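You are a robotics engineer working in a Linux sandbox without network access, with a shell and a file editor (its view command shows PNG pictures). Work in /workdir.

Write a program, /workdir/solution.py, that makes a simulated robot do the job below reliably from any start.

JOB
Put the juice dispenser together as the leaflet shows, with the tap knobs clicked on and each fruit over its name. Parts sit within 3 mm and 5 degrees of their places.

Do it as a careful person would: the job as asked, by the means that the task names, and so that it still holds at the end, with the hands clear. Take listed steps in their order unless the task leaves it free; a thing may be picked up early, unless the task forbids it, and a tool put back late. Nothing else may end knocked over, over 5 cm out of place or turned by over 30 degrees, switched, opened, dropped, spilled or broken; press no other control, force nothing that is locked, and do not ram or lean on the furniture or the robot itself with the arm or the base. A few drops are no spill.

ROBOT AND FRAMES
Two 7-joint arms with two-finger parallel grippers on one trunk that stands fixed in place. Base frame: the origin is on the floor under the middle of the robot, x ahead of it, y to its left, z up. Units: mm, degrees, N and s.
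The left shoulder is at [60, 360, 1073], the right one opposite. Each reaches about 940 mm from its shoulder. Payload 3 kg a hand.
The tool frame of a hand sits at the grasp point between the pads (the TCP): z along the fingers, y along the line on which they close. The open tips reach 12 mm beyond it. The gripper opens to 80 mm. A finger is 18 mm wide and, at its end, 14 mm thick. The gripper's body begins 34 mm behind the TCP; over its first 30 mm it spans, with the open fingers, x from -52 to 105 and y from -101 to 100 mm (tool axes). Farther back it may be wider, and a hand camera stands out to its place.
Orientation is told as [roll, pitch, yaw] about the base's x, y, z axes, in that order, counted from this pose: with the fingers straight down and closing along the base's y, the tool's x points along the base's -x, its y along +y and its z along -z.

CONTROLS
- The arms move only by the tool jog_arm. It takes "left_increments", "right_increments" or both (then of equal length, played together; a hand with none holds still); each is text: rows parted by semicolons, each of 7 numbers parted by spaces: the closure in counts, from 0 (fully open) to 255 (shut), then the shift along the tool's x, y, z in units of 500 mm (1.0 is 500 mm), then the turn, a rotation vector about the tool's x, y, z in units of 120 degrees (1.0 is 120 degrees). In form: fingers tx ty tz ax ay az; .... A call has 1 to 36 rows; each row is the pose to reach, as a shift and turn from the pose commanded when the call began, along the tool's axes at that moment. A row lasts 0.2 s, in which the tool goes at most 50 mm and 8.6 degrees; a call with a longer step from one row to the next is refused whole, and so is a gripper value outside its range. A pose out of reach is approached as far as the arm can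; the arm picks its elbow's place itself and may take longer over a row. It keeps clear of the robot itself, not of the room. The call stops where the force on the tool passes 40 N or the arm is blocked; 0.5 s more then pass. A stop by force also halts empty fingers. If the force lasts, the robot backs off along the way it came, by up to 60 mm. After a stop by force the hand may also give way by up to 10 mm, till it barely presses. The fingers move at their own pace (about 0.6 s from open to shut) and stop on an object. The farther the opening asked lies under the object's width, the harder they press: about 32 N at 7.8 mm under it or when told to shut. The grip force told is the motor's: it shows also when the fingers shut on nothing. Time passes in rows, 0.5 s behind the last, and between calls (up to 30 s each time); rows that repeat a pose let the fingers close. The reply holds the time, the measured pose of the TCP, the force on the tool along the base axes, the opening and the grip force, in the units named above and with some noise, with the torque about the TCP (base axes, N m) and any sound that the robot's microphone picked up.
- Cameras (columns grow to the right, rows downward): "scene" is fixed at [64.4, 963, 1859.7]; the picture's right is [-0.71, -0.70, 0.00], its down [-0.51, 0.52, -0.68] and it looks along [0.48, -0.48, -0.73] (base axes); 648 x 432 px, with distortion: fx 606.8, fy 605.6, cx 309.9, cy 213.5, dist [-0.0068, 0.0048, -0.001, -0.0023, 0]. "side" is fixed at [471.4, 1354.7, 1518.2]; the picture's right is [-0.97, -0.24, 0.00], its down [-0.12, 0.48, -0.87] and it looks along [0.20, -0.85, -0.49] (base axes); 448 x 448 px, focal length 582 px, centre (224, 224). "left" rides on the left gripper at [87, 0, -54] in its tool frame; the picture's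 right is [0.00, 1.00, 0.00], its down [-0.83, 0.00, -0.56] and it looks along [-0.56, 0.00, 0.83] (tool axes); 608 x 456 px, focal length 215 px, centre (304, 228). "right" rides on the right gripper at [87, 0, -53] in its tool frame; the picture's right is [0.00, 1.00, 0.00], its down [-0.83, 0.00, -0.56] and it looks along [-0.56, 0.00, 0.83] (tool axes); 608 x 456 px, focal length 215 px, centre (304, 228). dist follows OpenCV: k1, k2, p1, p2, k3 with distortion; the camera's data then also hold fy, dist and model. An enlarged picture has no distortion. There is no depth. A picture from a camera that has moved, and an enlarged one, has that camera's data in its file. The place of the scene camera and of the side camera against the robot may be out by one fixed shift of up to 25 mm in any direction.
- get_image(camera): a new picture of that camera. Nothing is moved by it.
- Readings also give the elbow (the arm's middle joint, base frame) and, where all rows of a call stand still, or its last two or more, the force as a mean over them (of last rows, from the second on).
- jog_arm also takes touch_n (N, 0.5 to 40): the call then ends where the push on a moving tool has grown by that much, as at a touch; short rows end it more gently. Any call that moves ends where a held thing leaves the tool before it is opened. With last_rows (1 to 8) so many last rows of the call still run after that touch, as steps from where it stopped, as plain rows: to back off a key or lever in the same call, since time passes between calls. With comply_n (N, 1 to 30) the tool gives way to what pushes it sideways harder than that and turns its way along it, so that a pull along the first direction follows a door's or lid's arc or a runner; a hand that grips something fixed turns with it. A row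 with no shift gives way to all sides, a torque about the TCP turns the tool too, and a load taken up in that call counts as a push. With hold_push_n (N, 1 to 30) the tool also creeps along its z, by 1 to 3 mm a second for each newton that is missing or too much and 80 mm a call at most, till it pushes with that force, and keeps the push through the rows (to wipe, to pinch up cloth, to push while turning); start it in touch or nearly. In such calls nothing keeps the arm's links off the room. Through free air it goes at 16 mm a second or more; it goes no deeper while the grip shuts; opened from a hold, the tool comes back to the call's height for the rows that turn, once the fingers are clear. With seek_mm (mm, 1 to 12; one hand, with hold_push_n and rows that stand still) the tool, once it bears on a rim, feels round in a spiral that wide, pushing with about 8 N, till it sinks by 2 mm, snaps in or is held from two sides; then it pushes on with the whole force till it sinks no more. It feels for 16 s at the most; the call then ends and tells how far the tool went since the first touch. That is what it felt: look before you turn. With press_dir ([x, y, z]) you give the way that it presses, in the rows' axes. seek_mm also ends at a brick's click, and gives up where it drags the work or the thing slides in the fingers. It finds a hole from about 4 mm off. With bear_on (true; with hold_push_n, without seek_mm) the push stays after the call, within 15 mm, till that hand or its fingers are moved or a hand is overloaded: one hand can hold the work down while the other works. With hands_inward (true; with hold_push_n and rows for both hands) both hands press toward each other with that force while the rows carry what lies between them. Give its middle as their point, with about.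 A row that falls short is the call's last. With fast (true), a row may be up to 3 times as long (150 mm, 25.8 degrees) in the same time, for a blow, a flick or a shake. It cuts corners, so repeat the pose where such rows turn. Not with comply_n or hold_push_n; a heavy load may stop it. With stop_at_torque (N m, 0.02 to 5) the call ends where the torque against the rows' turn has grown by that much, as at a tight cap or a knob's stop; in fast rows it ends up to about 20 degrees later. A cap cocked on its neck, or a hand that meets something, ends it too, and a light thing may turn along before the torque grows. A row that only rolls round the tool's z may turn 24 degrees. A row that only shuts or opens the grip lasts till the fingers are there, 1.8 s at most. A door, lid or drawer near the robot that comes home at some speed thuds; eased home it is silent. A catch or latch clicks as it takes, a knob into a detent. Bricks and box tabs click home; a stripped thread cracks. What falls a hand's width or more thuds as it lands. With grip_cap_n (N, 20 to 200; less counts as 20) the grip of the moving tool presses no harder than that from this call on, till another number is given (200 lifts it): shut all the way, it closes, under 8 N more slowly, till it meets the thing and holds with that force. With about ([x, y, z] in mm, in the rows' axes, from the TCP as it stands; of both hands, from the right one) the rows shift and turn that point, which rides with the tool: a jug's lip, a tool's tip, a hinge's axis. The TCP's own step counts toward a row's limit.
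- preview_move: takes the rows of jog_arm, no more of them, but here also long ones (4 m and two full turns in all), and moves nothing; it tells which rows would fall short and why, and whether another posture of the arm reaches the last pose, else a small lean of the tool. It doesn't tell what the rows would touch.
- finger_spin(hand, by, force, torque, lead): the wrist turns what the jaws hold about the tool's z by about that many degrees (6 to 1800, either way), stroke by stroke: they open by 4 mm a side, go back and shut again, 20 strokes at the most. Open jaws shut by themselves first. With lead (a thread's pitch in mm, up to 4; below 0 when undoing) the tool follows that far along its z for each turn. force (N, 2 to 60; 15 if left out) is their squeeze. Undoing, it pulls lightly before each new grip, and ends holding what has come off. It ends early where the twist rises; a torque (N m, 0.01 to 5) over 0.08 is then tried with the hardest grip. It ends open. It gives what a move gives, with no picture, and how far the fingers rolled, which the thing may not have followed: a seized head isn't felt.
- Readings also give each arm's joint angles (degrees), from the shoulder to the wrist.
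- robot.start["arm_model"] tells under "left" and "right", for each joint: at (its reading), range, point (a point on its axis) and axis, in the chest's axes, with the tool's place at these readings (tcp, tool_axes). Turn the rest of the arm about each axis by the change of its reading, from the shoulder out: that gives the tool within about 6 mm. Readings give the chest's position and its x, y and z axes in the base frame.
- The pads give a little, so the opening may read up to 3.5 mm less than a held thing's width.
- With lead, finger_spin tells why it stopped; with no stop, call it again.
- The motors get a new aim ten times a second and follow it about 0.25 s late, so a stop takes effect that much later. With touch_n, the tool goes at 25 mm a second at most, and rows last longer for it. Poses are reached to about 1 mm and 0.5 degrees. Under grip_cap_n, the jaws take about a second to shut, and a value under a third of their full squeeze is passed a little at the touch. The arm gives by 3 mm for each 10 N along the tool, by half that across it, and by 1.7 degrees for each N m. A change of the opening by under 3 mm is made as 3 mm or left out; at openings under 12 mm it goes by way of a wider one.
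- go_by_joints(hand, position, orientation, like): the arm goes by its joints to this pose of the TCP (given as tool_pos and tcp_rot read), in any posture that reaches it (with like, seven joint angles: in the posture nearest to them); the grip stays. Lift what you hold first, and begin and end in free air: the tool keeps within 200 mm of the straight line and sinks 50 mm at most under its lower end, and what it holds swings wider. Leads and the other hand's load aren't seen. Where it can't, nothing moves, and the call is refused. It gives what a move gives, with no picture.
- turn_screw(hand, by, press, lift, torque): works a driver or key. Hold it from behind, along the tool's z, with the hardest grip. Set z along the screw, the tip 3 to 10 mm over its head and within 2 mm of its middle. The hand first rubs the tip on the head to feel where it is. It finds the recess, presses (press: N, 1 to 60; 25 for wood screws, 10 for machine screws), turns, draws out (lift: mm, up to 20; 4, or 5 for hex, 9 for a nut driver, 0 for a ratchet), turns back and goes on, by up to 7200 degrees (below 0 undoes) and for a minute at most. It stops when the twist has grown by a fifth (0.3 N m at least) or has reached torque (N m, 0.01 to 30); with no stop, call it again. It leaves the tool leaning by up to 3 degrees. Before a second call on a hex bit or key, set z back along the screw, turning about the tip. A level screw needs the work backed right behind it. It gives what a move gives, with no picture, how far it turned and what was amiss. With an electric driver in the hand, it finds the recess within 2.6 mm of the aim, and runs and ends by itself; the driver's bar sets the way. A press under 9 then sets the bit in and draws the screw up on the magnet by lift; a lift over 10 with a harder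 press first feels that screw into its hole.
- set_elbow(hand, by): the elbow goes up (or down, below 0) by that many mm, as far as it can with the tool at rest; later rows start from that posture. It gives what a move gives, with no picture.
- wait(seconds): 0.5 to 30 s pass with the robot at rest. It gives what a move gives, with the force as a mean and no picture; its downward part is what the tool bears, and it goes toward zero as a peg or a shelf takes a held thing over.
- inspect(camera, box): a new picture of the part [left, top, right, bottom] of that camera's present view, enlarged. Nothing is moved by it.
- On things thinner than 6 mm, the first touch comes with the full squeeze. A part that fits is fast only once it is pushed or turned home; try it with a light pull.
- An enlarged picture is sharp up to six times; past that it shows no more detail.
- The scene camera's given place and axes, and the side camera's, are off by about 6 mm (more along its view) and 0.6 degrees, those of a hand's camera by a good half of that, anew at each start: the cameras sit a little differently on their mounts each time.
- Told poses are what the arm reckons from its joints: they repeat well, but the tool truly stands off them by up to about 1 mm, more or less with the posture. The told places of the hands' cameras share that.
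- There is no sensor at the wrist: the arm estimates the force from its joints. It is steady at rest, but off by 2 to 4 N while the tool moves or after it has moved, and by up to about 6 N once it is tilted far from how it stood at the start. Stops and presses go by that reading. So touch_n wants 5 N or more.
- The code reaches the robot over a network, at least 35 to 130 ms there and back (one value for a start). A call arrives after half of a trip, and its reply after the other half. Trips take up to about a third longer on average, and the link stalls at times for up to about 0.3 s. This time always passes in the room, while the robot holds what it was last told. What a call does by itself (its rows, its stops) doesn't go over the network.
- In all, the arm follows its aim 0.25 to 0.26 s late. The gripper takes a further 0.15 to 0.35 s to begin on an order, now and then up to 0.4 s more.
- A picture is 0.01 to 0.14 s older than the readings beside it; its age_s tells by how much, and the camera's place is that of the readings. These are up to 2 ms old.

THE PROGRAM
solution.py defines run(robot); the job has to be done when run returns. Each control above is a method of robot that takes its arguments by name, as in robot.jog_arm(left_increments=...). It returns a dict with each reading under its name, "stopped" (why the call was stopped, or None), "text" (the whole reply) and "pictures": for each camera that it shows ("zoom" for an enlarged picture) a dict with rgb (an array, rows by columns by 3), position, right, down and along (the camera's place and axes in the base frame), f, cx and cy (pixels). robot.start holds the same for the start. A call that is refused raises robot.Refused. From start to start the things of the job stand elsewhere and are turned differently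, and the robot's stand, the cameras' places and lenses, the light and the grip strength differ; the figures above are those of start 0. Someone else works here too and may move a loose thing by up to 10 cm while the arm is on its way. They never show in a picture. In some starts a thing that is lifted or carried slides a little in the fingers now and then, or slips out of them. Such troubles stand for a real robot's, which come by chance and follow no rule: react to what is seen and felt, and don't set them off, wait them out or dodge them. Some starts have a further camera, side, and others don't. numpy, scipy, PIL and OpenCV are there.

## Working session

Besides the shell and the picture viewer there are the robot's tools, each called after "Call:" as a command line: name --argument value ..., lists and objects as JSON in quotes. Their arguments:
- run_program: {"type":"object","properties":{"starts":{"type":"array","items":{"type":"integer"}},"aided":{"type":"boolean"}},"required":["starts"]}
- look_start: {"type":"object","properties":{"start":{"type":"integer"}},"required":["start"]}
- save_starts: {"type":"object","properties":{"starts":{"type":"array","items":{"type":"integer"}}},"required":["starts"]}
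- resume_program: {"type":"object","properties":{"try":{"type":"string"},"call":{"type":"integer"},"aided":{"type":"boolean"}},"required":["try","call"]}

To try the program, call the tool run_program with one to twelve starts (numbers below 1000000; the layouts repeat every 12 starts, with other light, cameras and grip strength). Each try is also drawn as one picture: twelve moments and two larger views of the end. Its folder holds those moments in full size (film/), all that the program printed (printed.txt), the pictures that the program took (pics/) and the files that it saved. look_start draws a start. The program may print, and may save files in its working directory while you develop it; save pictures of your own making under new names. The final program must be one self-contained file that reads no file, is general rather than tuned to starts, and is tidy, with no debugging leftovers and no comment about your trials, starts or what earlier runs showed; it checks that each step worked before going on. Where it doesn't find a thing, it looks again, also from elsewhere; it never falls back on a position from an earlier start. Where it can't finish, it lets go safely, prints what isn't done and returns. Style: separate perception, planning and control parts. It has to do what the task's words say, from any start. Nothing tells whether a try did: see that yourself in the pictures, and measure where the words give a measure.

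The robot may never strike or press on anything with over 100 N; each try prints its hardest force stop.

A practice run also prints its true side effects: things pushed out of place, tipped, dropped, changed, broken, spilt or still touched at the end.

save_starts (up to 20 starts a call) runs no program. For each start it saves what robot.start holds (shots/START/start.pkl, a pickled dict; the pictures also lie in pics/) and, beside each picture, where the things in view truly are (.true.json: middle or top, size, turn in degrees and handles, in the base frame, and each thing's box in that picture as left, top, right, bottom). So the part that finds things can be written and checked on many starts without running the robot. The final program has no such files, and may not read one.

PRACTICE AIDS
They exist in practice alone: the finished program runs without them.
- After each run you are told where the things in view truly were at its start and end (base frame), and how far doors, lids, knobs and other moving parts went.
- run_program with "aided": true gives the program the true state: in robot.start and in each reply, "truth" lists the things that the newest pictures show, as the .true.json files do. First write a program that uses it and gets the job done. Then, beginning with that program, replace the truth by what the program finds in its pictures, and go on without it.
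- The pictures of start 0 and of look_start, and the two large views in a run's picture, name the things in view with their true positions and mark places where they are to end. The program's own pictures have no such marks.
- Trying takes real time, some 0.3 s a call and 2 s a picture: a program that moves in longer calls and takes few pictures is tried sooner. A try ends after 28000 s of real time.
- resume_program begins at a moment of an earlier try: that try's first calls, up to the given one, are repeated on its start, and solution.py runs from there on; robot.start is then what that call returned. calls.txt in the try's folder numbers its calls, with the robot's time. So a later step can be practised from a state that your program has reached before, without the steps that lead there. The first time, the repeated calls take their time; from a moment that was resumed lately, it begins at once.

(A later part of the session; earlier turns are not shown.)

View /tmp/m.png

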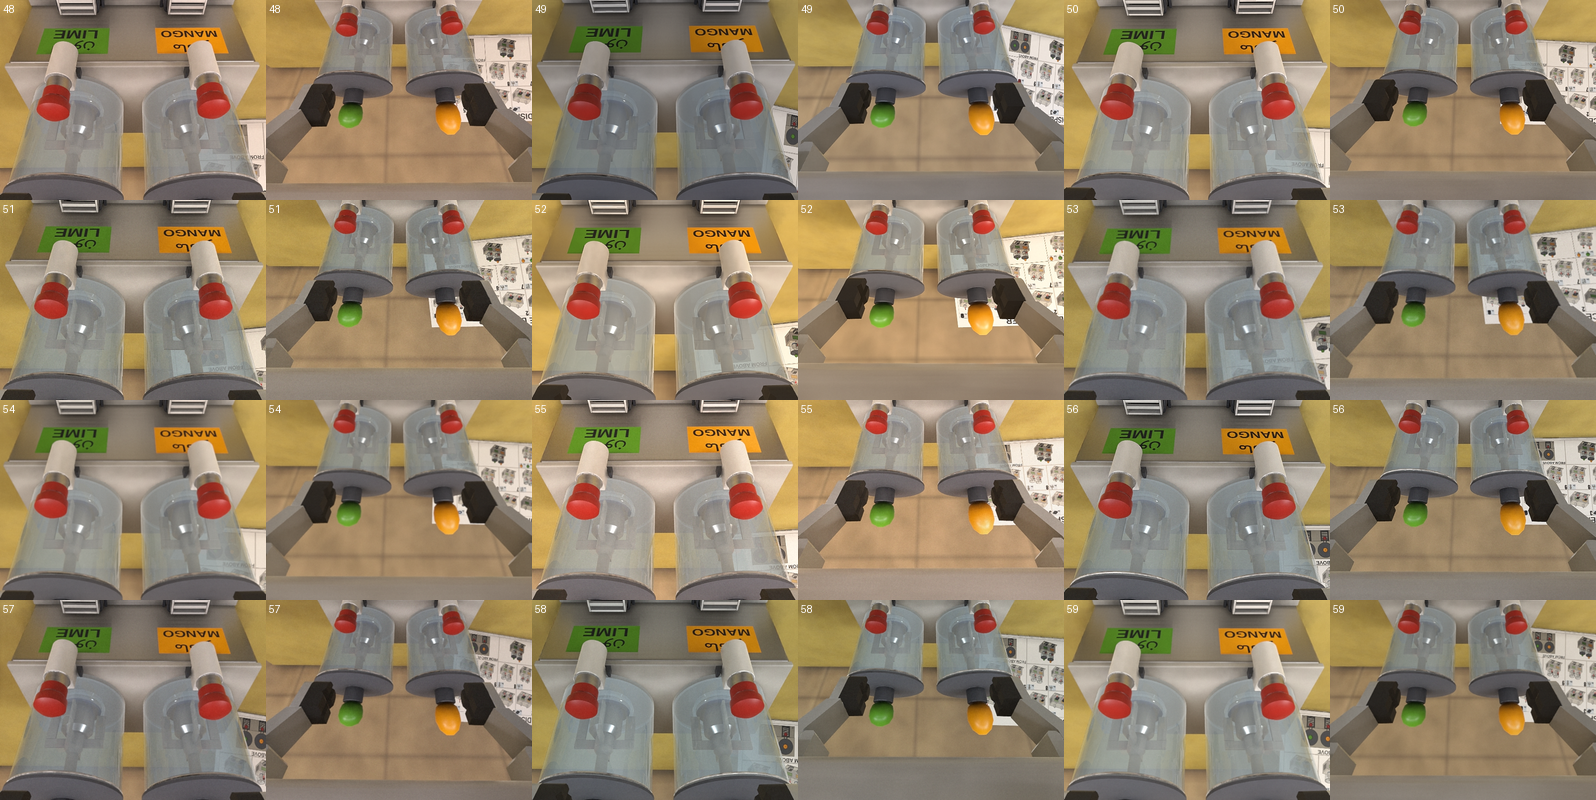

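View /workdir/runs/031_start53/film.png

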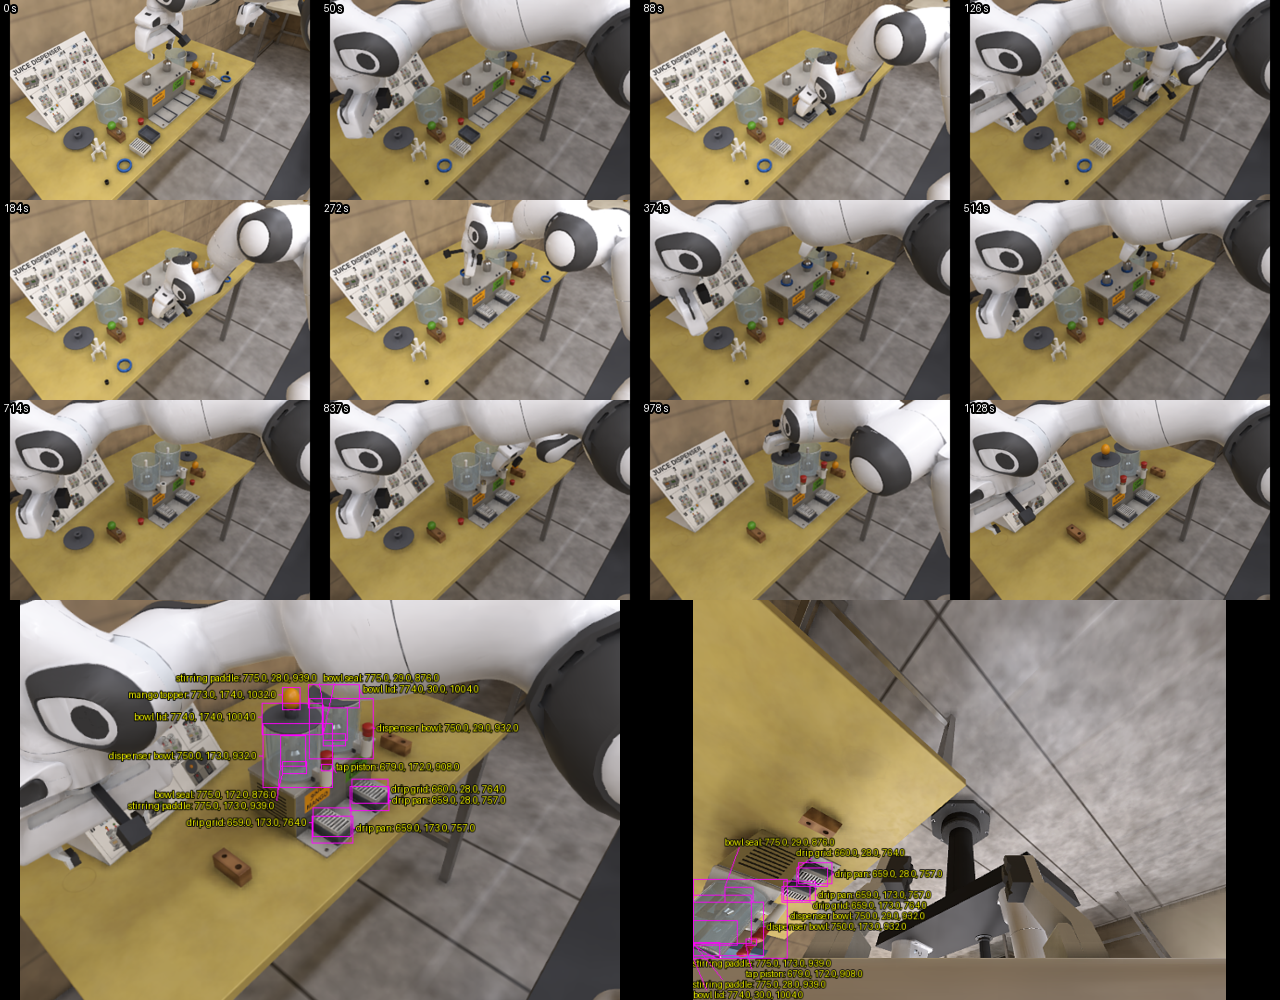

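```bash
cd /workdir && cat dev/src/10_geometry.py dev/src/20_models.py
```

```text
"""Assemble the two-bowl juice dispenser in the order of its leaflet.

Lengths are in mm and angles in degrees; a pose is a 4 x 4 matrix in the robot's base frame.
The file runs: geometry, part models, perception, planning, control, the job.
"""
import contextlib
import itertools
from dataclasses import dataclass, field, replace
from functools import cached_property, lru_cache

import cv2
import numpy as np
from scipy.ndimage import maximum_filter1d
from scipy.optimize import least_squares
from scipy.spatial.transform import Rotation

# ======================================================================================
# Geometry
# ======================================================================================

UP = np.array([0.0, 0.0, 1.0])


def unit(v):
    return v / (np.linalg.norm(v, axis=-1, keepdims=True) + 1e-12)


def wrap(angle, period=360.0):
    return (angle + period / 2) % period - period / 2


def turn(axes, angles):
    return Rotation.from_euler(axes, angles, degrees=True).as_matrix()


def make_pose(position=(0, 0, 0), axes=None):
    pose = np.eye(4)
    pose[:3, 3] = position
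    if axes is not None:
        pose[:3, :3] = axes
    return pose


def inverse(pose):
    return make_pose(-pose[:3, :3].T @ pose[:3, 3], pose[:3, :3].T)


def to_world(pose, points):
    return np.asarray(points, float) @ pose[:3, :3].T + pose[:3, 3]


def to_local(pose, points):
    return (np.asarray(points, float) - pose[:3, 3]) @ pose[:3, :3]


def shifted(pose, offset):
    return make_pose(pose[:3, 3] + offset, pose[:3, :3])


def nudged(pose, step, frame):
    """The pose after a shift (step[:3]) and a turn (step[3:], radians) given in a frame."""
    return frame @ make_pose(step[:3], Rotation.from_rotvec(step[3:]).as_matrix()) @ inverse(frame) @ pose


def spun(pose, point, angle):
    """The pose turned about the vertical through a point."""
    return nudged(pose, np.r_[0, 0, 0, np.radians(angle) * UP], make_pose(point))


def difference(pose, reference, frame):
    """The step that nudged() needs to take the reference to the pose."""
    change = inverse(frame) @ pose @ inverse(reference) @ frame
    return np.r_[change[:3, 3], Rotation.from_matrix(change[:3, :3]).as_rotvec()]


def tilt(pose):
    return angle_between(pose[:3, 2], UP)


def azimuth(v):
    return np.degrees(np.arctan2(v[1], v[0]))


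def angle_between(a, b):
    return np.degrees(np.arccos(np.clip(unit(a) @ unit(b), -1, 1)))


def lattice(*ticks):
    return np.stack(np.meshgrid(*ticks, indexing="ij"), -1).reshape(-1, len(ticks))


def square(reach):
    """The corners of a level square about the origin."""
    return lattice([-reach, reach], [-reach, reach], [0])


def slab_crossing(points, eye, low, high):
    """Where the sight lines from points (0) to the eye (1) enter and leave a box."""
    way = eye - points
    way = np.where(np.abs(way) < 1e-9, 1e-9, way)
    a, b = (low - points) / way, (high - points) / way
    return np.maximum(np.minimum(a, b).max(1), 0), np.minimum(np.maximum(a, b).min(1), 1)


def line_samples(a, b, spacing):
    """Points along a straight edge, clear of its corners, with their tangents."""
    a, b = np.asarray(a, float), np.asarray(b, float)
    count = sample_count(np.linalg.norm(b - a), spacing)
    share = 0.05 + 0.9 * (np.arange(count) + 0.5) / max(count, 1)
    return np.hstack([a + share[:, None] * (b - a), np.tile(unit(b - a), (count, 1))])


def sample_count(length, spacing):
    return int(min(round(length / spacing), 90))


class Box:
    """A cuboid with its sides along the axes. Outline rows: point, tangent, on-silhouette flag."""

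    opaque = True

    def __init__(self, xs, ys, zs):
        self.low, self.high = np.sort(np.array([xs, ys, zs], float), axis=1).T

    def distance(self, points):
        gap = np.maximum(self.low - points, points - self.high)
        return np.linalg.norm(np.maximum(gap, 0), axis=-1) + np.minimum(gap.max(-1), 0)

    def hides(self, points, eye, grow):
        enter, leave = slab_crossing(points, eye, self.low - grow, self.high + grow)
        return enter < leave

    def outline(self, eye, spacing):
        rows = []
        bounds = np.array([self.low, self.high])
        facing = np.array([eye < self.low, eye > self.high])
        for along, i, j in itertools.product(range(3), (0, 1), (0, 1)):
            p, q = (along + 1) % 3, (along + 2) % 3
            if facing[i, p] or facing[j, q]:
                ends = bounds.copy()
                ends[:, p], ends[:, q] = bounds[i, p], bounds[j, q]
                line = line_samples(*ends, spacing)
                rows.append(np.c_[line, np.full(len(line), facing[i, p] != facing[j, q])])
        return np.vstack(rows) if rows else np.zeros((0, 7))

    def skin(self, spacing):
        ticks = [np.linspace(a, b, int(np.ceil((b - a) / spacing)) + 1) for a, b in zip(self.low, self.high)]
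        return np.vstack([lattice(*(t[[0, -1]] if k == face else t for k, t in enumerate(ticks)))
                          for face in range(3)])


class Lathe:
    """A solid of revolution about an upright axis; its (radius, height) profile runs anticlockwise."""

    CREASE = np.cos(np.radians(40))

    def __init__(self, profile, at=(0, 0), opaque=True):
        self.profile = np.array(profile, float)
        self.sides = np.roll(self.profile, -1, 0) - self.profile
        self.normals = unit(self.sides[:, ::-1] * [1, -1])
        self.real = self.profile[:, 0] + np.roll(self.profile[:, 0], -1) > 0
        self.at = np.array([*at, 0.0])
        radius = self.profile[:, 0].max()
        self.low = self.at + [-radius, -radius, self.profile[:, 1].min()]
        self.high = self.at + [radius, radius, self.profile[:, 1].max()]
        self.opaque = opaque

    def distance(self, points):
        r = np.hypot(points[..., 0] - self.at[0], points[..., 1] - self.at[1])
        z = points[..., 2]
        nearest, inside = np.full(r.shape, np.inf), np.zeros(r.shape, bool)
        for (r0, z0), (dr, dz) in zip(self.profile[self.real], self.sides[self.real]):
            share = np.clip(((r - r0) * dr + (z - z0) * dz) / (dr * dr + dz * dz), 0, 1)
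            nearest = np.minimum(nearest, np.hypot(r - r0 - share * dr, z - z0 - share * dz))
            if dz:
                inside ^= ((z0 > z) != (z0 + dz > z)) & (r < r0 + (z - z0) * dr / dz)
        return np.where(inside, -nearest, nearest)

    def hides(self, points, eye, grow):
        enter, leave = slab_crossing(points, eye, self.low - grow, self.high + grow)
        hidden = (enter < leave) & self.opaque
        if hidden.any():
            share = np.linspace(enter[hidden], leave[hidden], 24)[..., None]
            hidden[hidden] = self.distance(points[hidden] + share * (eye - points[hidden])).min(0) < grow
        return hidden

    def ring(self, r, z, angles):
        return self.at + np.c_[r * np.cos(angles), r * np.sin(angles), np.full(len(angles), z)]

    def outline(self, eye, spacing):
        rows = []
        ex, ey, ez = eye - self.at
        for k, (r, z) in enumerate(self.profile):
            angles = np.linspace(0, 2 * np.pi, sample_count(2 * np.pi * r, spacing), endpoint=False)
            sight = np.c_[ex * np.cos(angles) + ey * np.sin(angles) - r, np.full(len(angles), ez - z)]
            before, after = sight @ self.normals[k - 1] > 0, sight @ self.normals[k] > 0
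            creased = self.normals[k - 1] @ self.normals[k] < self.CREASE
            circle = np.c_[self.ring(r, z, angles), -np.sin(angles), np.cos(angles), 0 * angles, before != after]
            rows.append(circle[(before != after) | (creased & before)])
            dr, dz = self.sides[k]
            if self.real[k] and dz > 0:
                cosine = (r + (ez - z) * dr / dz) / (np.hypot(ex, ey) + 1e-9)
                if abs(cosine) < 0.98:
                    grazing = np.arctan2(ey, ex) + np.arccos(cosine) * np.array([-1, 1])
                    for a, b in zip(self.ring(r, z, grazing), self.ring(r + dr, z + dz, grazing)):
                        line = line_samples(a, b, spacing)
                        rows.append(np.c_[line, np.ones(len(line))])
        return np.vstack(rows)

    def skin(self, spacing):
        rings = []
        for start, side in zip(self.profile[self.real], self.sides[self.real]):
            for share in np.arange(0, 1, 1 / np.ceil(np.linalg.norm(side) / spacing)):
                r, z = start + share * side
                count = int(2 * np.pi * r / spacing) + 4
                rings.append(self.ring(r, z, np.arange(count) * 2 * np.pi / count))
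        return np.vstack(rings)


class Line:
    """A straight edge without a body."""

    def __init__(self, a, b):
        self.ends = a, b
        self.low, self.high = np.minimum(a, b), np.maximum(a, b)

    def outline(self, eye, spacing):
        line = line_samples(*self.ends, spacing)
        return np.c_[line, np.ones(len(line))]


class Ring:
    """A level, circular edge without a body."""

    def __init__(self, radius, height, at=(0, 0)):
        self.radius, self.centre = radius, np.array([*at, height], float)
        self.low, self.high = self.centre - [radius, radius, 0], self.centre + [radius, radius, 0]

    def outline(self, eye, spacing):
        angles = np.linspace(0, 2 * np.pi, sample_count(2 * np.pi * self.radius, spacing), endpoint=False)
        spokes = np.c_[np.cos(angles), np.sin(angles), 0 * angles]
        return np.c_[self.centre + self.radius * spokes, np.cross(UP, spokes), np.ones(len(angles))]


class Shape:
    """A union of solids. Pictures show their edges, unless other edges are named."""

    def __init__(self, solids, edges=None):
        self.solids, self.edges = solids, edges or solids
        self.low = np.min([s.low for s in solids or edges], axis=0)
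        self.high = np.max([s.high for s in solids or edges], axis=0)
        self.middle, self.span = (self.low + self.high) / 2, (self.high - self.low).max()

    def corners(self, margin=0):
        return lattice(*zip(self.low - margin, self.high + margin))

    def distance(self, points):
        return np.min([s.distance(points) for s in self.solids], axis=0)

    def hides(self, points, eye, grow):
        hidden = np.zeros(len(points), bool)
        for solid in self.solids:
            hidden |= solid.hides(points, eye, grow)
        return hidden

    def outline(self, eye, spacing):
        rows = np.vstack([edge.outline(eye, spacing) for edge in self.edges])
        return rows[~self.hides(rows[:, :3], eye, -0.15)]

    @lru_cache(maxsize=None)
    def skin(self, spacing):
        return np.vstack([s.skin(spacing) for s in self.solids])

    def heights(self, pose):
        return self.skin(self.span / 12) @ pose[2, :3] + pose[2, 3]

    def resting(self, pose, level):
        """The pose raised or lowered until the shape touches a level."""
        return shifted(pose, (level - self.heights(pose).min()) * UP)


class Squashed:
    """The edges of a shape that is pressed together along one direction, to a share of its width."""

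    def __init__(self, shape, direction, share):
        self.shape, self.middle = shape, shape.middle
        self.strain = np.eye(3) - (1 - share) * np.outer(direction, direction)

    def outline(self, eye, spacing):
        rows = self.shape.outline(np.linalg.solve(self.strain, eye), spacing)
        return np.c_[rows[:, :3] @ self.strain, rows[:, 3:6] @ self.strain, rows[:, 6]]
# ======================================================================================
# Models. A part's origin is under its middle; the base's is on the table between its posts.
# ======================================================================================

STATION = 72.0
TABLE_FRONT, TABLE_BACK = -235.0, 240.0
TAP_AXIS = (-95.0, 0.0)
LABEL_MIDDLE = (-72.2, 82.5)
PAD_HALF_WIDTH, PAD_TIP, PAD_MIDDLE = 9.0, 12.0, 3.0
FULL_OPENING = 80.0
NOMINAL_MOUNT = make_pose([86.8, 0, -53.2], turn("YZ", [-34.23, 90]))


def base_shape():
    solids = [Box((-72.4, 72.4), (-145, 145), (124, 129.3)),
              Box((-72.1, 71), (-144.4, 144.4), (0, 126)),
              Box((-162.7, -71), (-144.4, 144.4), (0, 5.5))]
    labels = []
    for y in (STATION, -STATION):
        solids.append(Lathe([(0, 129), (20, 129), (20, 173), (14, 180), (3, 180), (3, 195), (1.8, 196.5),
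                             (0, 196.5)], (0, y)))
        solids.append(Box((-160, -156.5), (y - 30, y + 30), (5, 11.5)))
        for side in (1, -1):
            solids.append(Box((-160, -71), (y + side * 29, y + side * 32.5), (5, 11.5)))
            solids.append(Box((-72, -62), (y + side * 8.5, y + side * 13.5), (129, 140)))
        x, z = LABEL_MIDDLE
        corners = [(x, y + 42.55 * a, z + 25 * b) for a, b in ((1, 1), (1, -1), (-1, -1), (-1, 1))]
        labels += map(Line, corners, corners[1:] + corners[:1])
    return Shape(solids, solids + labels)


def pan_shape():
    solids, edges = [Box((-39.5, 39.5), (-27.5, 27.5), (0, 3))], []
    for side in (1, -1):
        solids += [Box((side * 39.5, side * 37.3), (-27.5, 27.5), (0, 21.4)),
                   Box((-39.5, 39.5), (side * 27.5, side * 25.3), (0, 21.4))]
        for x, y, z in ((39.55, 27.55, 21.5), (37.3, 25.3, 21.4), (39.55, 27.55, 0.7)):
            edges += [Line((side * x, -24, z), (side * x, 24, z)), Line((-37, side * y, z), (37, side * y, z))]
    return Shape(solids, edges)


def grid_shape():
    sides = [Box((-36, 36), (side * 24, side * 21.7), (0, 28)) for side in (1, -1)]
    ends = [Box((end * 36, end * 33.7), (-22, 22), (12, 28)) for end in (1, -1)]
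    slats = [Box((8.68 * k - 2, 8.68 * k + 2), (-22, 22), (22.5, 28)) for k in range(-3, 4)]
    return Shape(sides + ends + slats)


def paddle_shape():
    solids = [Lathe([(0, 48), (7.3, 48), (7.3, 31), (11, 31), (11, 49.5), (7, 54.5), (7, 97.5), (5, 100), (0, 100)])]
    for side, (inner, heights) in itertools.product((1, -1), [(10, (34, 46)), (24, (0, 35))]):
        radial = (side * inner, side * 36)
        solids += [Box(radial, (-1.5, 1.5), heights), Box((-1.5, 1.5), radial, heights)]
    return Shape(solids)


def bowl_shape():
    glass = Lathe([(28, 0), (60, 0), (60, 125), (57, 125), (57, 6), (28, 6)], opaque=False)
    tap = [Lathe([(6.8, 0), (13, 0), (13, 44), (8.3, 44), (6.8, 42.5)], TAP_AXIS), Box((-84, -59), (-6, 6), (0, 22))]
    return Shape([glass] + tap, [Ring(60.7, 123.3), Ring(57.9, 123.3), Ring(60, 5), Ring(28, 6)] + tap)


def turned(*profile):
    return Shape([Lathe(profile)])


def fruit_shape(radius, half_height, centre):
    """An ellipsoid on a peg."""
    angles = np.linspace(np.arcsin((18 - centre) / half_height), np.pi / 2, 9)
    body = np.c_[radius * np.cos(angles), centre + half_height * np.sin(angles)].round(2)
    return turned((0, 0), (4, 0), (5, 1), (5, 18), *body)


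@lru_cache(maxsize=None)
def jaws_shape(opening):
    """Palm and fingers in the tool frame."""
    solids = [Box((-22, 22), (-102, 102), (-70, -34))]
    for side in (1, -1):
        inner = opening / 2
        solids += [Box((-PAD_HALF_WIDTH, PAD_HALF_WIDTH), (side * inner, side * (inner + 14.5)), (-7, PAD_TIP)),
                   Box((-10, 10), (side * (inner + 8), side * (inner + 21)), (-16, -7)),
                   Box((-11, 11), (side * (inner + 10), side * (inner + 27)), (-34, -16))]
    return Shape(solids)


@lru_cache(maxsize=None)
def hand_shape(opening):
    """The jaws with the gripper's body, its camera and the last link."""
    return Shape(jaws_shape(opening).solids + [
        Box((-24, 24), (-102, 102), (-116, -70)), Box((-52, -22), (-17, 17), (-84, -46)),
        Box((-32, 32), (-35, 35), (-105, -70)), Box((-38, 38), (-92, 92), (-148, -105)),
        Box((74, 106), (-14, 14), (-81, -57)), Box((80, 98), (-14, 14), (-57, -48)),
        Box((22, 76), (-8, 8), (-95, -66)), Lathe([(0, -270), (48, -270), (48, -105), (0, -105)])])


def pad_edges():
    """The dark pads' borders as the hand's own camera sees them with the jaws wide open."""
    edges = []
    for side in (1, -1):
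        edges += [Line((9.4, side * 49.25, -5.2), (9.4, side * 49.25, 9.8)),
                  Line((9.4, side * 48.15, -5.3), (-8.2, side * 48.15, -5.3)),
                  Line((-8.2, side * 40.5, -5.3), (-8.2, side * 48, -5.3))]
    return Shape([], edges)


@dataclass(frozen=True)
class Hold:
    """A way to hold a part: the jaws close on this width, with their tips this high above its foot.

    They close at the angle spin to the part's x axis (None: any), and may stand off its axis,
    aside (as they close) or along (across that). The cost ranks the holds. A rough hold is taken
    anywhere on a fallen part, only to move it into the open.
    """

    width: float
    tip: float
    spin: float = None
    aside: float = 0
    along: float = 0
    cost: float = 0
    rough: bool = False

    def opening(self, play):
        return min(max(self.width + 2 * play, 14), FULL_OPENING)

    def fits(self, width):
        """Whether jaws that stopped at this width have hold of the part."""
        least = self.width / 3 if self.rough else max(self.width - 3.5, self.width / 3)
        return least < width < self.width + 2.5 + 2 * self.rough


@dataclass(eq=False)
class Kind:
    """One sort of thing: how it looks, how it is held, and how it goes into its place.

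    period: the turn about its axis after which it is the same again (0 if it is round)
    stand: how high it stands in a block's hole, if it comes in one
    lies: the ways in which it can lie toppled, each as a turn about its axis and a tilt
    seat: its place, from the foot of its station's post at table level
    entry: how far above the seat it can first touch; lead: how far off its way it still slides in
    tight: if it is a push fit, from how far above the seat; press: the push that seats it, in N
    twist: how far it is turned to and fro while it is pushed in
    halt: how far above the seat the fingers must take a new grip, for the palm to clear the post
    lean: how the fingers had best lean for the camera to see it well
    soft: it squashes in a firm grip; two_way: either end may be up
    """

    name: str
    shape: Shape
    colour: str
    holds: list = ()
    count: int = 2
    period: float = 0
    stand: float = 0
    lies: list = ()
    seat: tuple = ()
    entry: float = 0
    lead: float = 1.3
    tight: float = 0
    press: float = 8
    twist: float = 0
    halt: float = 0
    lean: float = 22
    soft: bool = False
    two_way: bool = False

    @cached_property
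    def rests(self):
        """Its poses at rest on a level top, with its middle over the origin."""
        attitudes = self.lies if self.stand else [(0, 0), *self.lies]
        poses = [make_pose(axes=turn("zy", angles)) @ make_pose(-self.shape.middle) for angles in attitudes]
        return [self.shape.resting(pose, 0) for pose in poses]


PADS = pad_edges()
TAP = Shape([], [Ring(13, 44, TAP_AXIS), Ring(6.8, 42.5, TAP_AXIS)])
BOWL_HULL = turned((0, 0), (61, 0), (61, 125), (0, 125))
GRID_FRAME = Shape([Box((-36, 36), (-24, 24), (27.9, 28))])
BASE = Kind("base", base_shape(), "white", count=1, period=360)
BLOCK = Kind("block", Shape([Box((-42, 42), (-16, 16), (0, 36))]), "brown", period=180)
BOX_LIES = [(0, 90), (90, 90), (0, 180)]
PAN = Kind("drip pan", pan_shape(), "dark",
           [Hold(56, 8.5, 90), Hold(56, 8.5, 90, along=14, cost=0.6), Hold(56, 8.5, 90, along=27, cost=5),
            Hold(2.5, 8.5, 90, aside=26.7, cost=2.5), Hold(2.5, 8.5, 90, aside=26.7, along=14, cost=3),
            Hold(2.5, 8.5, 0, aside=38.6, cost=5)],
           period=180, lies=BOX_LIES, seat=(-115, 0, 6), entry=6)
GRID = Kind("drip grid", grid_shape(), "white",
            [Hold(48, 20, 90), Hold(48, 20, 90, along=12, cost=1), Hold(48, 12, 90, along=24, cost=5),
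             Hold(72, 20, 0, cost=5), Hold(72, 12, 0, along=12, cost=5)],
            period=180, lies=BOX_LIES, seat=(-115, 0, 10), entry=18)
SEAL = Kind("seal", turned((21.3, 0), (26.5, 0), (28, 1.5), (28, 10), (26, 12), (21.8, 12), (20.3, 10.5),
                           (20.3, 1.5)), "blue", [Hold(55.5, 2.3)],
            seat=(0, 0, 130), entry=50, tight=55, press=24, twist=7, halt=26, soft=True, two_way=True)
BEARING = Kind("bearing", turned((4.3, 0), (6.2, 0), (7, 0.8), (7, 14.7), (6, 16), (4.3, 16), (3.2, 14.8),
                                 (3.2, 1.2)), "black", [Hold(13.5, 2.5), Hold(13.5, 7.5, cost=1.5)],
               lies=[(0, 90)], seat=(0, 0, 180), entry=17, tight=20, press=23, twist=15, two_way=True)
BOWL = Kind("bowl", bowl_shape(), "clear", [Hold(3, 103, aside=58.3)],
            period=360, lies=[(119.7, 90), (-119.7, 90)], seat=(0, 0, 130), entry=13, press=12)
PADDLE = Kind("paddle", paddle_shape(), "white", [Hold(13.5, 81), Hold(13.5, 87, cost=1.5), Hold(13.5, 58)],
              period=90, lies=[(45, 110)], seat=(0, 0, 149), entry=16, twist=5)
PISTON = Kind("piston", turned((0, 0), (5, 0), (6.6, 2), (6.6, 34), (11, 34), (11, 44.5), (3, 44.5), (3, 53.5),
                               (1.8, 55), (0, 55)), "steel", [Hold(21.5, 35.3)],
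              stand=2, lies=[(0, 82.2)], seat=(*TAP_AXIS, 140.7), entry=34, tight=33, press=10, twist=22)
KNOB = Kind("knob", turned((0, 11), (3.2, 11), (3.2, 0), (12, 0), (12, 11), (14, 13), (14, 21.2), (9.3, 25.3),
                           (0, 25.5)), "red", [Hold(27.5, 6), Hold(27.5, 11, cost=1)],
            lies=[(0, 86), (0, 180)], seat=(*TAP_AXIS, 186), entry=10, tight=5.5, press=30, twist=7)
LID = Kind("lid", turned((0, 0), (52, 0), (56, 7), (62, 7), (62, 10), (15, 13), (15, 33), (7.3, 33), (5.35, 31),
                         (5.35, 15), (0, 15)), "dark", [Hold(29.5, 15), Hold(29.5, 20, cost=1)],
           seat=(0, 0, 248), entry=7, lead=2.5)
LIME = Kind("lime", fruit_shape(17.6, 19.1, 32.7), "green", [Hold(34.5, 21)], count=1,
            stand=18, lies=[(0, 93)], seat=(0, 0, 263), entry=18, lead=2.5, twist=5)
MANGO = Kind("mango", fruit_shape(18.35, 22.6, 36.4), "orange", [Hold(36, 24)], count=1,
             stand=18, lies=[(0, 93)], seat=(0, 0, 263), entry=18, lead=2.5, twist=5)

# The leaflet's steps: a part and its side, which is 1 for the mango's and -1 for the lime's.
PAIRS = [PAN, GRID, SEAL, BEARING, BOWL, PADDLE, PISTON, KNOB, LID]
LEAFLET = [*itertools.product(PAIRS, (1, -1)), (MANGO, 1), (LIME, -1)]

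CARRIERS = {GRID: PAN, PISTON: BOWL, KNOB: PISTON, MANGO: LID, LIME: LID}
FRUITS, AT_WALL = (MANGO, LIME), (PAN, GRID)
WITH_PLAY = (*AT_WALL, LID, *FRUITS)
SEARCH_ORDER = [LID, PAN, SEAL, KNOB, LIME, MANGO, BOWL, GRID, PADDLE, BLOCK, PISTON, BEARING]


@dataclass(eq=False)
class Thing:
    kind: Kind
    pose: np.ndarray
    fixed: bool = False
    fallen: bool = False

    @property
    def middle(self):
        return to_world(self.pose, self.kind.shape.middle)


@dataclass
class Load:
    """A part in a hand: how it is held, its pose in the tool frame, and the stance it was taken at."""

    kind: Kind
    hold: Hold
    grip: np.ndarray
    origin: np.ndarray
```

```bash
cd /workdir && wc dev/src/*; sed -n 1,420p dev/src/70_job.py
```

```text
   291   1381  11426 dev/src/10_geometry.py
   244   1640  11528 dev/src/20_models.py
   198   1176  10060 dev/src/30_edges.py
   488   3121  26461 dev/src/40_finding.py
   428   2718  21346 dev/src/50_planning.py
   183    946   8525 dev/src/60_control.py
   468   2519  23699 dev/src/70_job.py
    66    270   2670 dev/src/90_dev.py
  2366  13771 115715 total
# ======================================================================================
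# The job
# ======================================================================================


class Job:
    """Works through the leaflet, one part and one hand at a time, and checks each step by feel and by sight."""

    ATTEMPTS = 14
    HIGH_HOVER, LOW_HOVER, SEAT_HOVER = 160.0, 17.0, 22.0
    SEATED, GENTLE_PUSH = 2.2, 9.0
    NUDGES = ((0, 0), (0, 0), (1, 0), (-1, 0), (0, 1), (0, -1), (2, 0), (-2, 0))

    def __init__(self, robot):
        self.troubles = Trouble, robot.Refused
        self.arms = {1: Arm(robot, "left", 1), -1: Arm(robot, "right", -1)}
        self.active = self.arms[1]
        self.scene = None
        self.steps = list(LEAFLET)
        self.tried, self.found_at, self.alarms = [], [], 0

    def run(self):
        mango_side = self.get_bearings()
        self.survey()
        while self.steps:
            kind, side = self.steps[0]
            self.do_step(kind, side * mango_side)
            self.steps.pop(0)
        self.review()

    def review(self):
        """Look at the finished dispenser from the front, in case a later step has disturbed an earlier one."""
        arm = self.use(self.active.side)
        arm.opening = FULL_OPENING
        self.travel(arm, lookout(to_world(self.scene.base, [-270, 0, 340]), 180 * arm.side, -20, arm.side))
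        for kinds in ((GRID,), (KNOB,), (LID, *FRUITS)):
            things = [thing for kind in kinds for thing in self.scene.of(kind)]
            view = arm.look(np.vstack([to_world(thing.pose, thing.kind.shape.corners(10)) for thing in things]))
            for thing in things:
                pose = thing.pose
                if not self.scene.track(view, thing, 5) or np.linalg.norm(thing.pose[:3, 3] - pose[:3, 3]) > 5:
                    print(f"Not done: a {thing.kind.name} no longer shows in its place.")

    def finish(self):
        """Put down what is still held, where it was taken or else straight below, and take both hands clear."""
        with contextlib.suppress(*self.troubles):
            self.free_hand(self.active)
        if self.active.load:
            with contextlib.suppress(*self.troubles):
                self.active.lower(self.scene.table, 15)
                self.let_go(self.active, FULL_OPENING)
        for arm in self.arms.values():
            with contextlib.suppress(*self.troubles):
                self.park(arm)

    # Getting about

    def travel(self, arm, stance):
        """Bring a hand, with what it holds, over everything to a stance."""
        if self.scene is None:
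            return arm.follow([arm.stance, stance])
        arm.follow(Relief(self.scene).route(arm.stance, stance, arm.side, arm.load), 26 if arm.load else 45)

    def park(self, arm):
        stance = rest_stance(arm.stance, arm.side)
        if np.linalg.norm(arm.stance[:3] - stance[:3]) > 20:
            self.travel(arm, stance)
            log("  parked", arm.side, np.round(arm.joints))  # DEV
            arm.untwist()

    def use(self, side):
        """The arm of that side in a plain posture, with the other one out of its way."""
        self.park(self.arms[-side])
        self.active = self.arms[side]
        if self.active.contorted:
            self.park(self.active)
        return self.active

    # Looking round

    def get_bearings(self):
        """Find the base and calibrate both hands on it; give the side of the mango label."""
        guess, mango_side = self.look_for_base()
        bases = {side: self.sight_base(self.use(side), guess) for side in self.arms}
        self.scene = Scene(nudged(bases[1], difference(bases[-1], bases[1], bases[1]) / 2, bases[1]))
        for side, arm in self.arms.items():
            arm.correction = self.scene.base @ inverse(bases[side])
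            log("base", side, bases[side][:3, 3], round(azimuth(bases[side][:3, 0]), 2), arm.camera.grey)  # DEV
        return mango_side

    def look_for_base(self):
        for side, y in ((1, 170), (-1, -120), (1, 420), (-1, -380)):
            arm = self.use(side)
            self.travel(arm, lookout([450, y, 1080], 180 * side, -10, side))
            found = find_base(arm.look())
            if found:
                return found
        raise Trouble("the dispenser's base is nowhere to be seen")

    @staticmethod
    def sight_base(arm, guess):
        """Calibrate a hand's camera by looking at the base from three sides; give the base's pose."""
        side = arm.side
        outward = azimuth(to_world(guess, [0, 50 * side, 0]) - shoulder(side))
        lookouts = [([-325, 70 * side, 310], 180 * side, -10), ([-165, 210 * side, 370], outward + 100 * side, 5),
                    ([-55, 50 * side, 390], outward, 25)]
        for _ in lookouts:
            base_views, pad_views = [], []
            for eye, heading, lean in lookouts:
                stance = lookout(to_world(guess, eye), heading, lean, side)
                arm.follow([arm.stance, stance, stance])
                base_views.append(arm.look(to_world(guess, BASE.shape.skin(40))))
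                pad_views = pad_views or [arm.look(to_world(arm.pose, [[0, y, 0]])) for y in (46, -46)]
            base = calibrate(arm.camera, base_views, pad_views, guess)
            if base is not None:
                return base
            log("calibration failed")  # DEV
            lookouts = lookouts[1:] + lookouts[:1]
        raise Trouble(f"the {arm.name} camera does not show the base clearly")

    def spots(self, near):
        """The places on the table to look at, beginning near a point if one is given."""
        spots = [to_world(self.scene.base, [x, side * y, 0]) for ring in SURVEY_SPOTS for side in (-1, 1)
                 for x, y in ring]
        if near is None:
            return spots
        return [np.r_[near[:2], self.scene.table]] + sorted(spots, key=lambda spot: np.linalg.norm(spot - near))

    def overlook(self, spot, eye):
        """Bring the handier camera to a point over a spot and check what it shows; give the view, or None."""
        arm = self.use(1 if spot[1] > -60 * self.active.side else -1)
        arm.opening = FULL_OPENING
        eye = to_world(self.scene.base, np.minimum(to_local(self.scene.base, eye), [FARTHEST_LOOKOUT, np.inf, np.inf]))
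        stance = lookout(eye, azimuth(spot - shoulder(arm.side)), 34, arm.side)
        if self.scene.astray and arm.stance[2] < stance[2] - 20:
            arm.follow([drawn_in(raised(arm.stance, stance[2] - arm.stance[2]), arm.side, 700)])
        route = Relief(self.scene).route(arm.stance, stance, arm.side)[:-1]
        if not arm.can_follow(route):
            return None
        arm.follow(route + route[-1:], 45)
        view = arm.look(spot + lattice([-150, 150], [-210, 210], [0]))
        self.scene.refresh(view)
        log("overlook", np.round(spot), "missing", [kind.name for kind in self.scene.missing()])  # DEV
        return view

    def survey(self, near=None, height=350):
        """Look down on the table, place by place, until every part is accounted for."""
        for spot in self.spots(near):
            if self.scene.missing():
                self.overlook(spot, spot + height * UP)

    def recover(self, kind, near):
        """Find an astray part, however it lies: what is suspected from one viewpoint is checked from the next."""
        scene = self.scene
        sketches, box = Sketches(kind), lattice(*[[-1, 1]] * 3) * (15 + kind.shape.span / 2)
        suspects, finds, demand = [], [], scene.FOUND.get(kind, 0.62) + 0.1
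        for spot, eye in [(spot, eye) for spot in self.spots(near) for eye in viewpoints(scene.base, spot)]:
            view = self.overlook(spot, eye)
            if view is None:
                continue
            standing = scene.search(view, kind, scene.seeds(view, kind) if kind is BOWL else scene.holes(kind))
            if standing:
                return scene.regain(standing)
            for point, first in suspects:
                merit, pose = scene.find_fallen([first, self.active.look(point + box)], sketches, point)
                if merit:
                    doubts = sum(np.linalg.norm(pose[:3, 3] - place) < 8 for place in self.found_at)
                    finds.append((merit - 0.1 * doubts, pose))
            merit, pose = max(finds, key=lambda find: find[0], default=(0, None))
            if merit > demand:
                log("  found", kind.name, round(merit, 2), np.round(to_world(pose, kind.shape.middle)), round(tilt(pose)), truth_error(kind, pose))  # DEV
                self.found_at.append(pose[:3, 3])
                return scene.regain(Thing(kind, pose, fallen=True))
            demand = max(demand - 0.025, 0.3)
            surface = Relief(scene, scene.unseen).surface(spot, 1.3 * sketches.cell, kind.shape.span / 2)
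            points = sketches.suspects(view, surface, scene.things, 4)
            suspects = [(point, self.active.look(point + box)) for point in points]
        raise Stuck(f"the {kind.name} is nowhere to be seen")

    def take_stock(self, trouble):
        """Free the hand after any trouble, and find whatever is not accounted for."""
        site = np.r_[self.active.stance[:2], self.scene.table]
        if trouble:
            self.free_hand(self.active)
        near = self.active.stance[:3]
        if trouble is Knock:
            self.overlook(site, site + SEARCH_HEIGHT * UP)
        for kind in list(self.scene.astray):
            self.recover(kind, near)
        self.survey(near)

    # One step of the leaflet

    def do_step(self, kind, station):
        """Work at a step until it is done, taking stock after every move that leaves it undone."""
        self.tried, self.found_at, self.alarms, outcomes = [], [], 0, []
        while len(outcomes) < self.ATTEMPTS and outcomes.count(Knock) < 3:
            try:
                if outcomes:
                    self.take_stock(outcomes[-1])
                log("=====", kind.name, station)  # DEV
                if self.advance(kind, station):
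                    return
                outcomes.append(None)
            except self.troubles as trouble:
                print(f"{kind.name}: {trouble}")
                log("TROUBLE", trouble)  # DEV
                outcomes.append(type(trouble))
        raise Stuck(f"the {kind.name} would not go into its place")

    def advance(self, kind, station):
        """Bring a part one move nearer to its seat; True once it is both felt and seen to be there."""
        seat = self.scene.seat(kind, station)
        things = self.at_hand(kind)
        for thing in things:
            offset = to_local(seat, thing.pose[:3, 3])
            if kind.tight and np.hypot(*offset[:2]) < 6 and abs(offset[2]) < kind.entry + 4 and tilt(thing.pose) < 10:
                return self.push_on(thing, seat)
        thing, move = self.choose(sorted(things, key=lambda thing: -station * thing.pose[1, 3]), seat)
        arm = self.fetch(thing, move)
        if move.goal.onward:
            self.set_down(arm, move.goal)
            return False
        return self.insert(arm, move.goal, seat)

    def at_hand(self, kind):
        """The loose parts of a kind; if none is known, look for one more closely, and then for a toppled one."""
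        if not self.scene.loose(kind):
            self.survey(height=270)
        if not self.scene.loose(kind):
            self.scene.astray.append(kind)
            self.recover(kind, None)
        return self.scene.loose(kind)

    # Taking a part

    def choose(self, things, seat):
        """The first of these parts that a hand can take toward the seat, else one that is in the way; and its move."""
        for thing in things:
            planner = Planner(self.scene, thing.kind, without=[thing])
            move = self.feasible(planner, planner.plan(thing.pose, shifted(seat, thing.kind.halt * UP)))
            if move:
                return thing, move
        for thing in hindrances(self.scene, things[0]):
            planner = Planner(self.scene, thing.kind, without=[thing])
            move = self.feasible(planner, planner.removals(thing.pose, planner.picks(thing.pose)))
            if move:
                log("  clearing", thing.kind.name)  # DEV
                return thing, move
        raise Stuck(f"no hand can take the {things[0].kind.name} to its place")

    def feasible(self, planner, moves):
        """The best of these moves that an arm can follow, or None; what has been tried in vain ranks lower."""
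        refused = []
        for move in sorted(moves, key=lambda move: move.cost + 3 * sum(map(move.is_like, self.tried))):
            if len(refused) > 40 or sum(map(move.is_like, refused)) > 2:
                continue
            arm, pick, place = self.use(move.side), move.pick.stance, move.place.stance
            load = Load(planner.kind, move.hold, move.grip, pick)
            log("move", move.side, np.round(pick[:5]), np.round(place[3:5]), round(move.cost, 1), round(move.goal.onward, 1), "rough" if move.hold.rough else planner.kind.holds.index(move.hold), move.pick.opening)  # DEV
            if arm.can_follow(planner.relief.route(arm.stance, self.high_over(pick), arm.side), [pick],
                              planner.relief.route(pick, place, arm.side, load)):
                return move
            refused.append(move)
        return None

    def high_over(self, stance):
        return raised(stance, max(self.scene.table + self.HIGH_HOVER - stance[2], 70))

    def fetch(self, thing, move):
        """Take up a loose part, looking again from high and from low above it; give the arm that holds it."""
        arm, kind, pick = self.arms[move.side], thing.kind, move.pick.stance
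        arm.opening = move.pick.opening
        thing.pose = tool_pose(pick) @ move.grip
        self.tried.append(move)
        self.travel(arm, self.high_over(pick))
        if self.alarms < 3 and self.scene.refresh(arm.look(thing.middle + square(130)), search=False):
            self.alarms += 1
            raise Trouble("things have been moved")
        clear = kind.shape.heights(thing.pose).max() + 20 - pick[2]
        arm.go(raised(pick, clear + self.LOW_HOVER))
        pick = self.take_aim(arm, thing, move)
        aside = np.r_[sidestep(thing.pose, move.hold), 0, 0, 0]
        arm.go(raised(pick + aside, clear))
        if arm.lower(pick[2]) > 2.5 or (aside.any() and not arm.feel_along([tool_pose(pick)])):
            raise Trouble("the fingers met something on their way")
        self.grip(arm, thing, move.hold, lightly=kind.soft and move.hold.width > kind.shape.span / 2)
        lifted = raised(arm.stance, 42 if kind.stand and not thing.fallen else 20)
        arm.follow([lifted, lifted + np.r_[way_out(self.scene, thing), 0, 0, 0]], 11)
        return arm

    def take_aim(self, arm, thing, move):
        """The stance at which to close the jaws on a part, after a close look at it."""
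        if not self.scene.track(arm.look(to_world(thing.pose, thing.kind.shape.corners(12))), thing, 6):
            self.scene.forget(thing)
            raise Trouble("it is no longer where it was")
        log("  track", brief(thing.pose, tool_pose(move.pick.stance) @ move.grip), truth_error(thing.kind, thing.pose))  # DEV
        tool = thing.pose @ inverse(move.grip)
        stance = stance_of(tool, arm.side)
        change = np.abs(stance - move.pick.stance).max()
        if change > 6:
            access = Planner(self.scene, thing.kind, without=[thing]).access(tool, arm.side, move.hold)
            if change > 16 or access.cost > move.pick.cost + 3:
                raise Trouble("it lies otherwise than it seemed to")
        return stance

    def grip(self, arm, thing, hold, lightly=False):
        """Close the jaws on a part; from then on it may turn up anywhere."""
        self.scene.take(thing)
        arm.set_jaws(hold.width - 16 if lightly else 0)
        log("  grip", arm.width, np.round(arm.joints))  # DEV
        if not lightly and not hold.fits(arm.width):
            raise Trouble("the fingers did not close on it")
        arm.load = Load(thing.kind, hold, centred(inverse(arm.pose) @ thing.pose, hold), arm.stance)

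    # Putting a part down

    def placing(self, arm, goal):
        load = arm.load
        place = handiest(Planner(self.scene, load.kind).places(arm.side, load.hold, load.grip, goal), arm.stance)
        if place is None:
            raise Trouble("it sits too badly in the fingers")
        return place

    def bring_near(self, arm, goal, offset):
        """Carry the held part to an offset from a goal and measure how it sits in the fingers; give the access."""
        load, place = arm.load, self.placing(arm, goal)
        for measured in (False, True, True):
            if np.abs(place.stance + offset - arm.stance).max() > 10:
                self.travel(arm, place.stance + offset)
            elif measured:
                break
            grip = find_in_hand(arm.look(to_world(arm.load_pose, load.kind.shape.corners(8))), load, arm.width)
            if grip is None and load.hold.rough:
                break
            if grip is None:
                raise Trouble("it does not show between the fingers")
            log("  in hand", brief(grip, load.grip), truth_error(load.kind, arm.pose @ grip))  # DEV
            load.grip = grip
            place = self.placing(arm, goal)
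        return place

    def set_down(self, arm, goal):
        """Leave the held part at a stopover, to take it anew."""
        place = self.bring_near(arm, goal, raised(np.zeros(6), 30))
        arm.go(raised(place.stance, 12))
        arm.lower(place.stance[2] - 1.5, 2)
        self.let_go(arm, place.opening)

    def insert(self, arm, goal, seat):
        """Line the held part up with its seat by sight, push it in and let go; True if it is home."""
        kind = arm.load.kind
        above = kind.entry - kind.halt
        hover = np.r_[self.SEAT_HOVER * (UP - seat[:3, 0] * (kind in AT_WALL)) + above * UP, 0, 0, 0]
        for nudge in self.NUDGES:
            place, offset = self.bring_near(arm, goal, hover), np.zeros(3)
            if kind in CARRIERS:
                view = arm.look(seat[:3, 3] + square(80))
                offset = self.scene.carrier_offset(view, kind, seat, (kind.shape, arm.load_pose))
            aim = offset + kind.lead * turn("z", place.stance[3]) @ [*nudge, 0]
            log("  drift", brief(shifted(seat, aim), seat))  # DEV
            stance = place.stance + [*aim, 0, 0, 0]
            arm.go(raised(stance, above + 4), 12)
            log("  above", np.round(arm.joints), truth_error(kind, shifted(seat, (kind.entry + 4) * UP)))  # DEV
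            home = self.push_in(arm, shifted(seat, aim), stance)
            if home and kind in WITH_PLAY:
                self.centre(arm, raised(place.stance, 0.7), seat)
            if home or (kind.tight and arm.load_pose[2, 3] - seat[2, 3] < kind.entry - 6):
                self.let_go(arm, place.opening)
                return self.verify(arm, kind, seat, shifted(seat, offset), home and not kind.halt)
            arm.follow([raised(arm.stance, 8), raised(stance, above + 12), stance + hover], 8)
        raise Trouble("it does not go in")

    @staticmethod
    def centre(arm, stance, seat):
        """Bring a part to the middle of its play; a grid takes its pan there by a stroke either way."""
        if arm.load.kind is GRID:
            arm.feel_along([shifted(tool_pose(stance), stroke * seat[:3, 0]) for stroke in (1.3, -1.3)])
        arm.feel_along([tool_pose(stance)])

    def push_in(self, arm, seat, stance):
        kind, at_rest = arm.load.kind, arm.force[2]
        if kind is GRID and not arm.feel_along(corner_first(tool_pose(stance), kind, seat)):
            return False
        if not kind.soft:
            arm.lower(stance[2], 3)
        return self.push_home(arm, stance[2], at_rest, beyond=0 if kind.halt else 5)

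    def push_home(self, arm, level, at_rest, beyond=5):
        """Press the held part onto its seat, harder only once it has entered its fit; True if it is felt there."""
        kind = arm.load.kind
        for force in (self.GENTLE_PUSH, kind.press, min(1.5 * kind.press, 34)) if kind.tight else (kind.press,):
            snapped = arm.press(level, beyond, force, at_rest)
            gap = arm.pose[2, 3] - level
            if kind is KNOB:
                home = snapped or (force > kind.press and gap < 1.2)
            else:
                home = force >= kind.press and -4 < gap < self.SEATED
            log("  gap", round(gap, 1), snapped)  # DEV
            if home or gap > kind.tight:
                break
        arm.relax()
        return home

    def push_on(self, thing, seat):
        """Take a new grip on a part that stands in its fit, and push it on; True if it is then home."""
        kind, hold, gap = thing.kind, thing.kind.holds[0], thing.pose[2, 3] - seat[2, 3]
        shown, planner = shifted(thing.pose, -gap * UP), Planner(self.scene, kind, without=[thing])
        for side in (self.active.side, -self.active.side):
            options = [planner.twisting(tool, side, hold, shown) for tool in grasps(kind, shown, hold)]
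            access = handiest(options, self.arms[side].stance)
            if access:
                break
        else:
            raise Stuck(f"there is no room to push the {kind.name} home")
        log("  regrip", np.round(access.stance), round(access.cost, 1), access.opening, round(gap, 1))  # DEV
        arm = self.use(side)
        arm.opening = access.opening
        self.travel(arm, raised(access.stance, gap + 36))
        arm.go(raised(access.stance, gap + 24))
```

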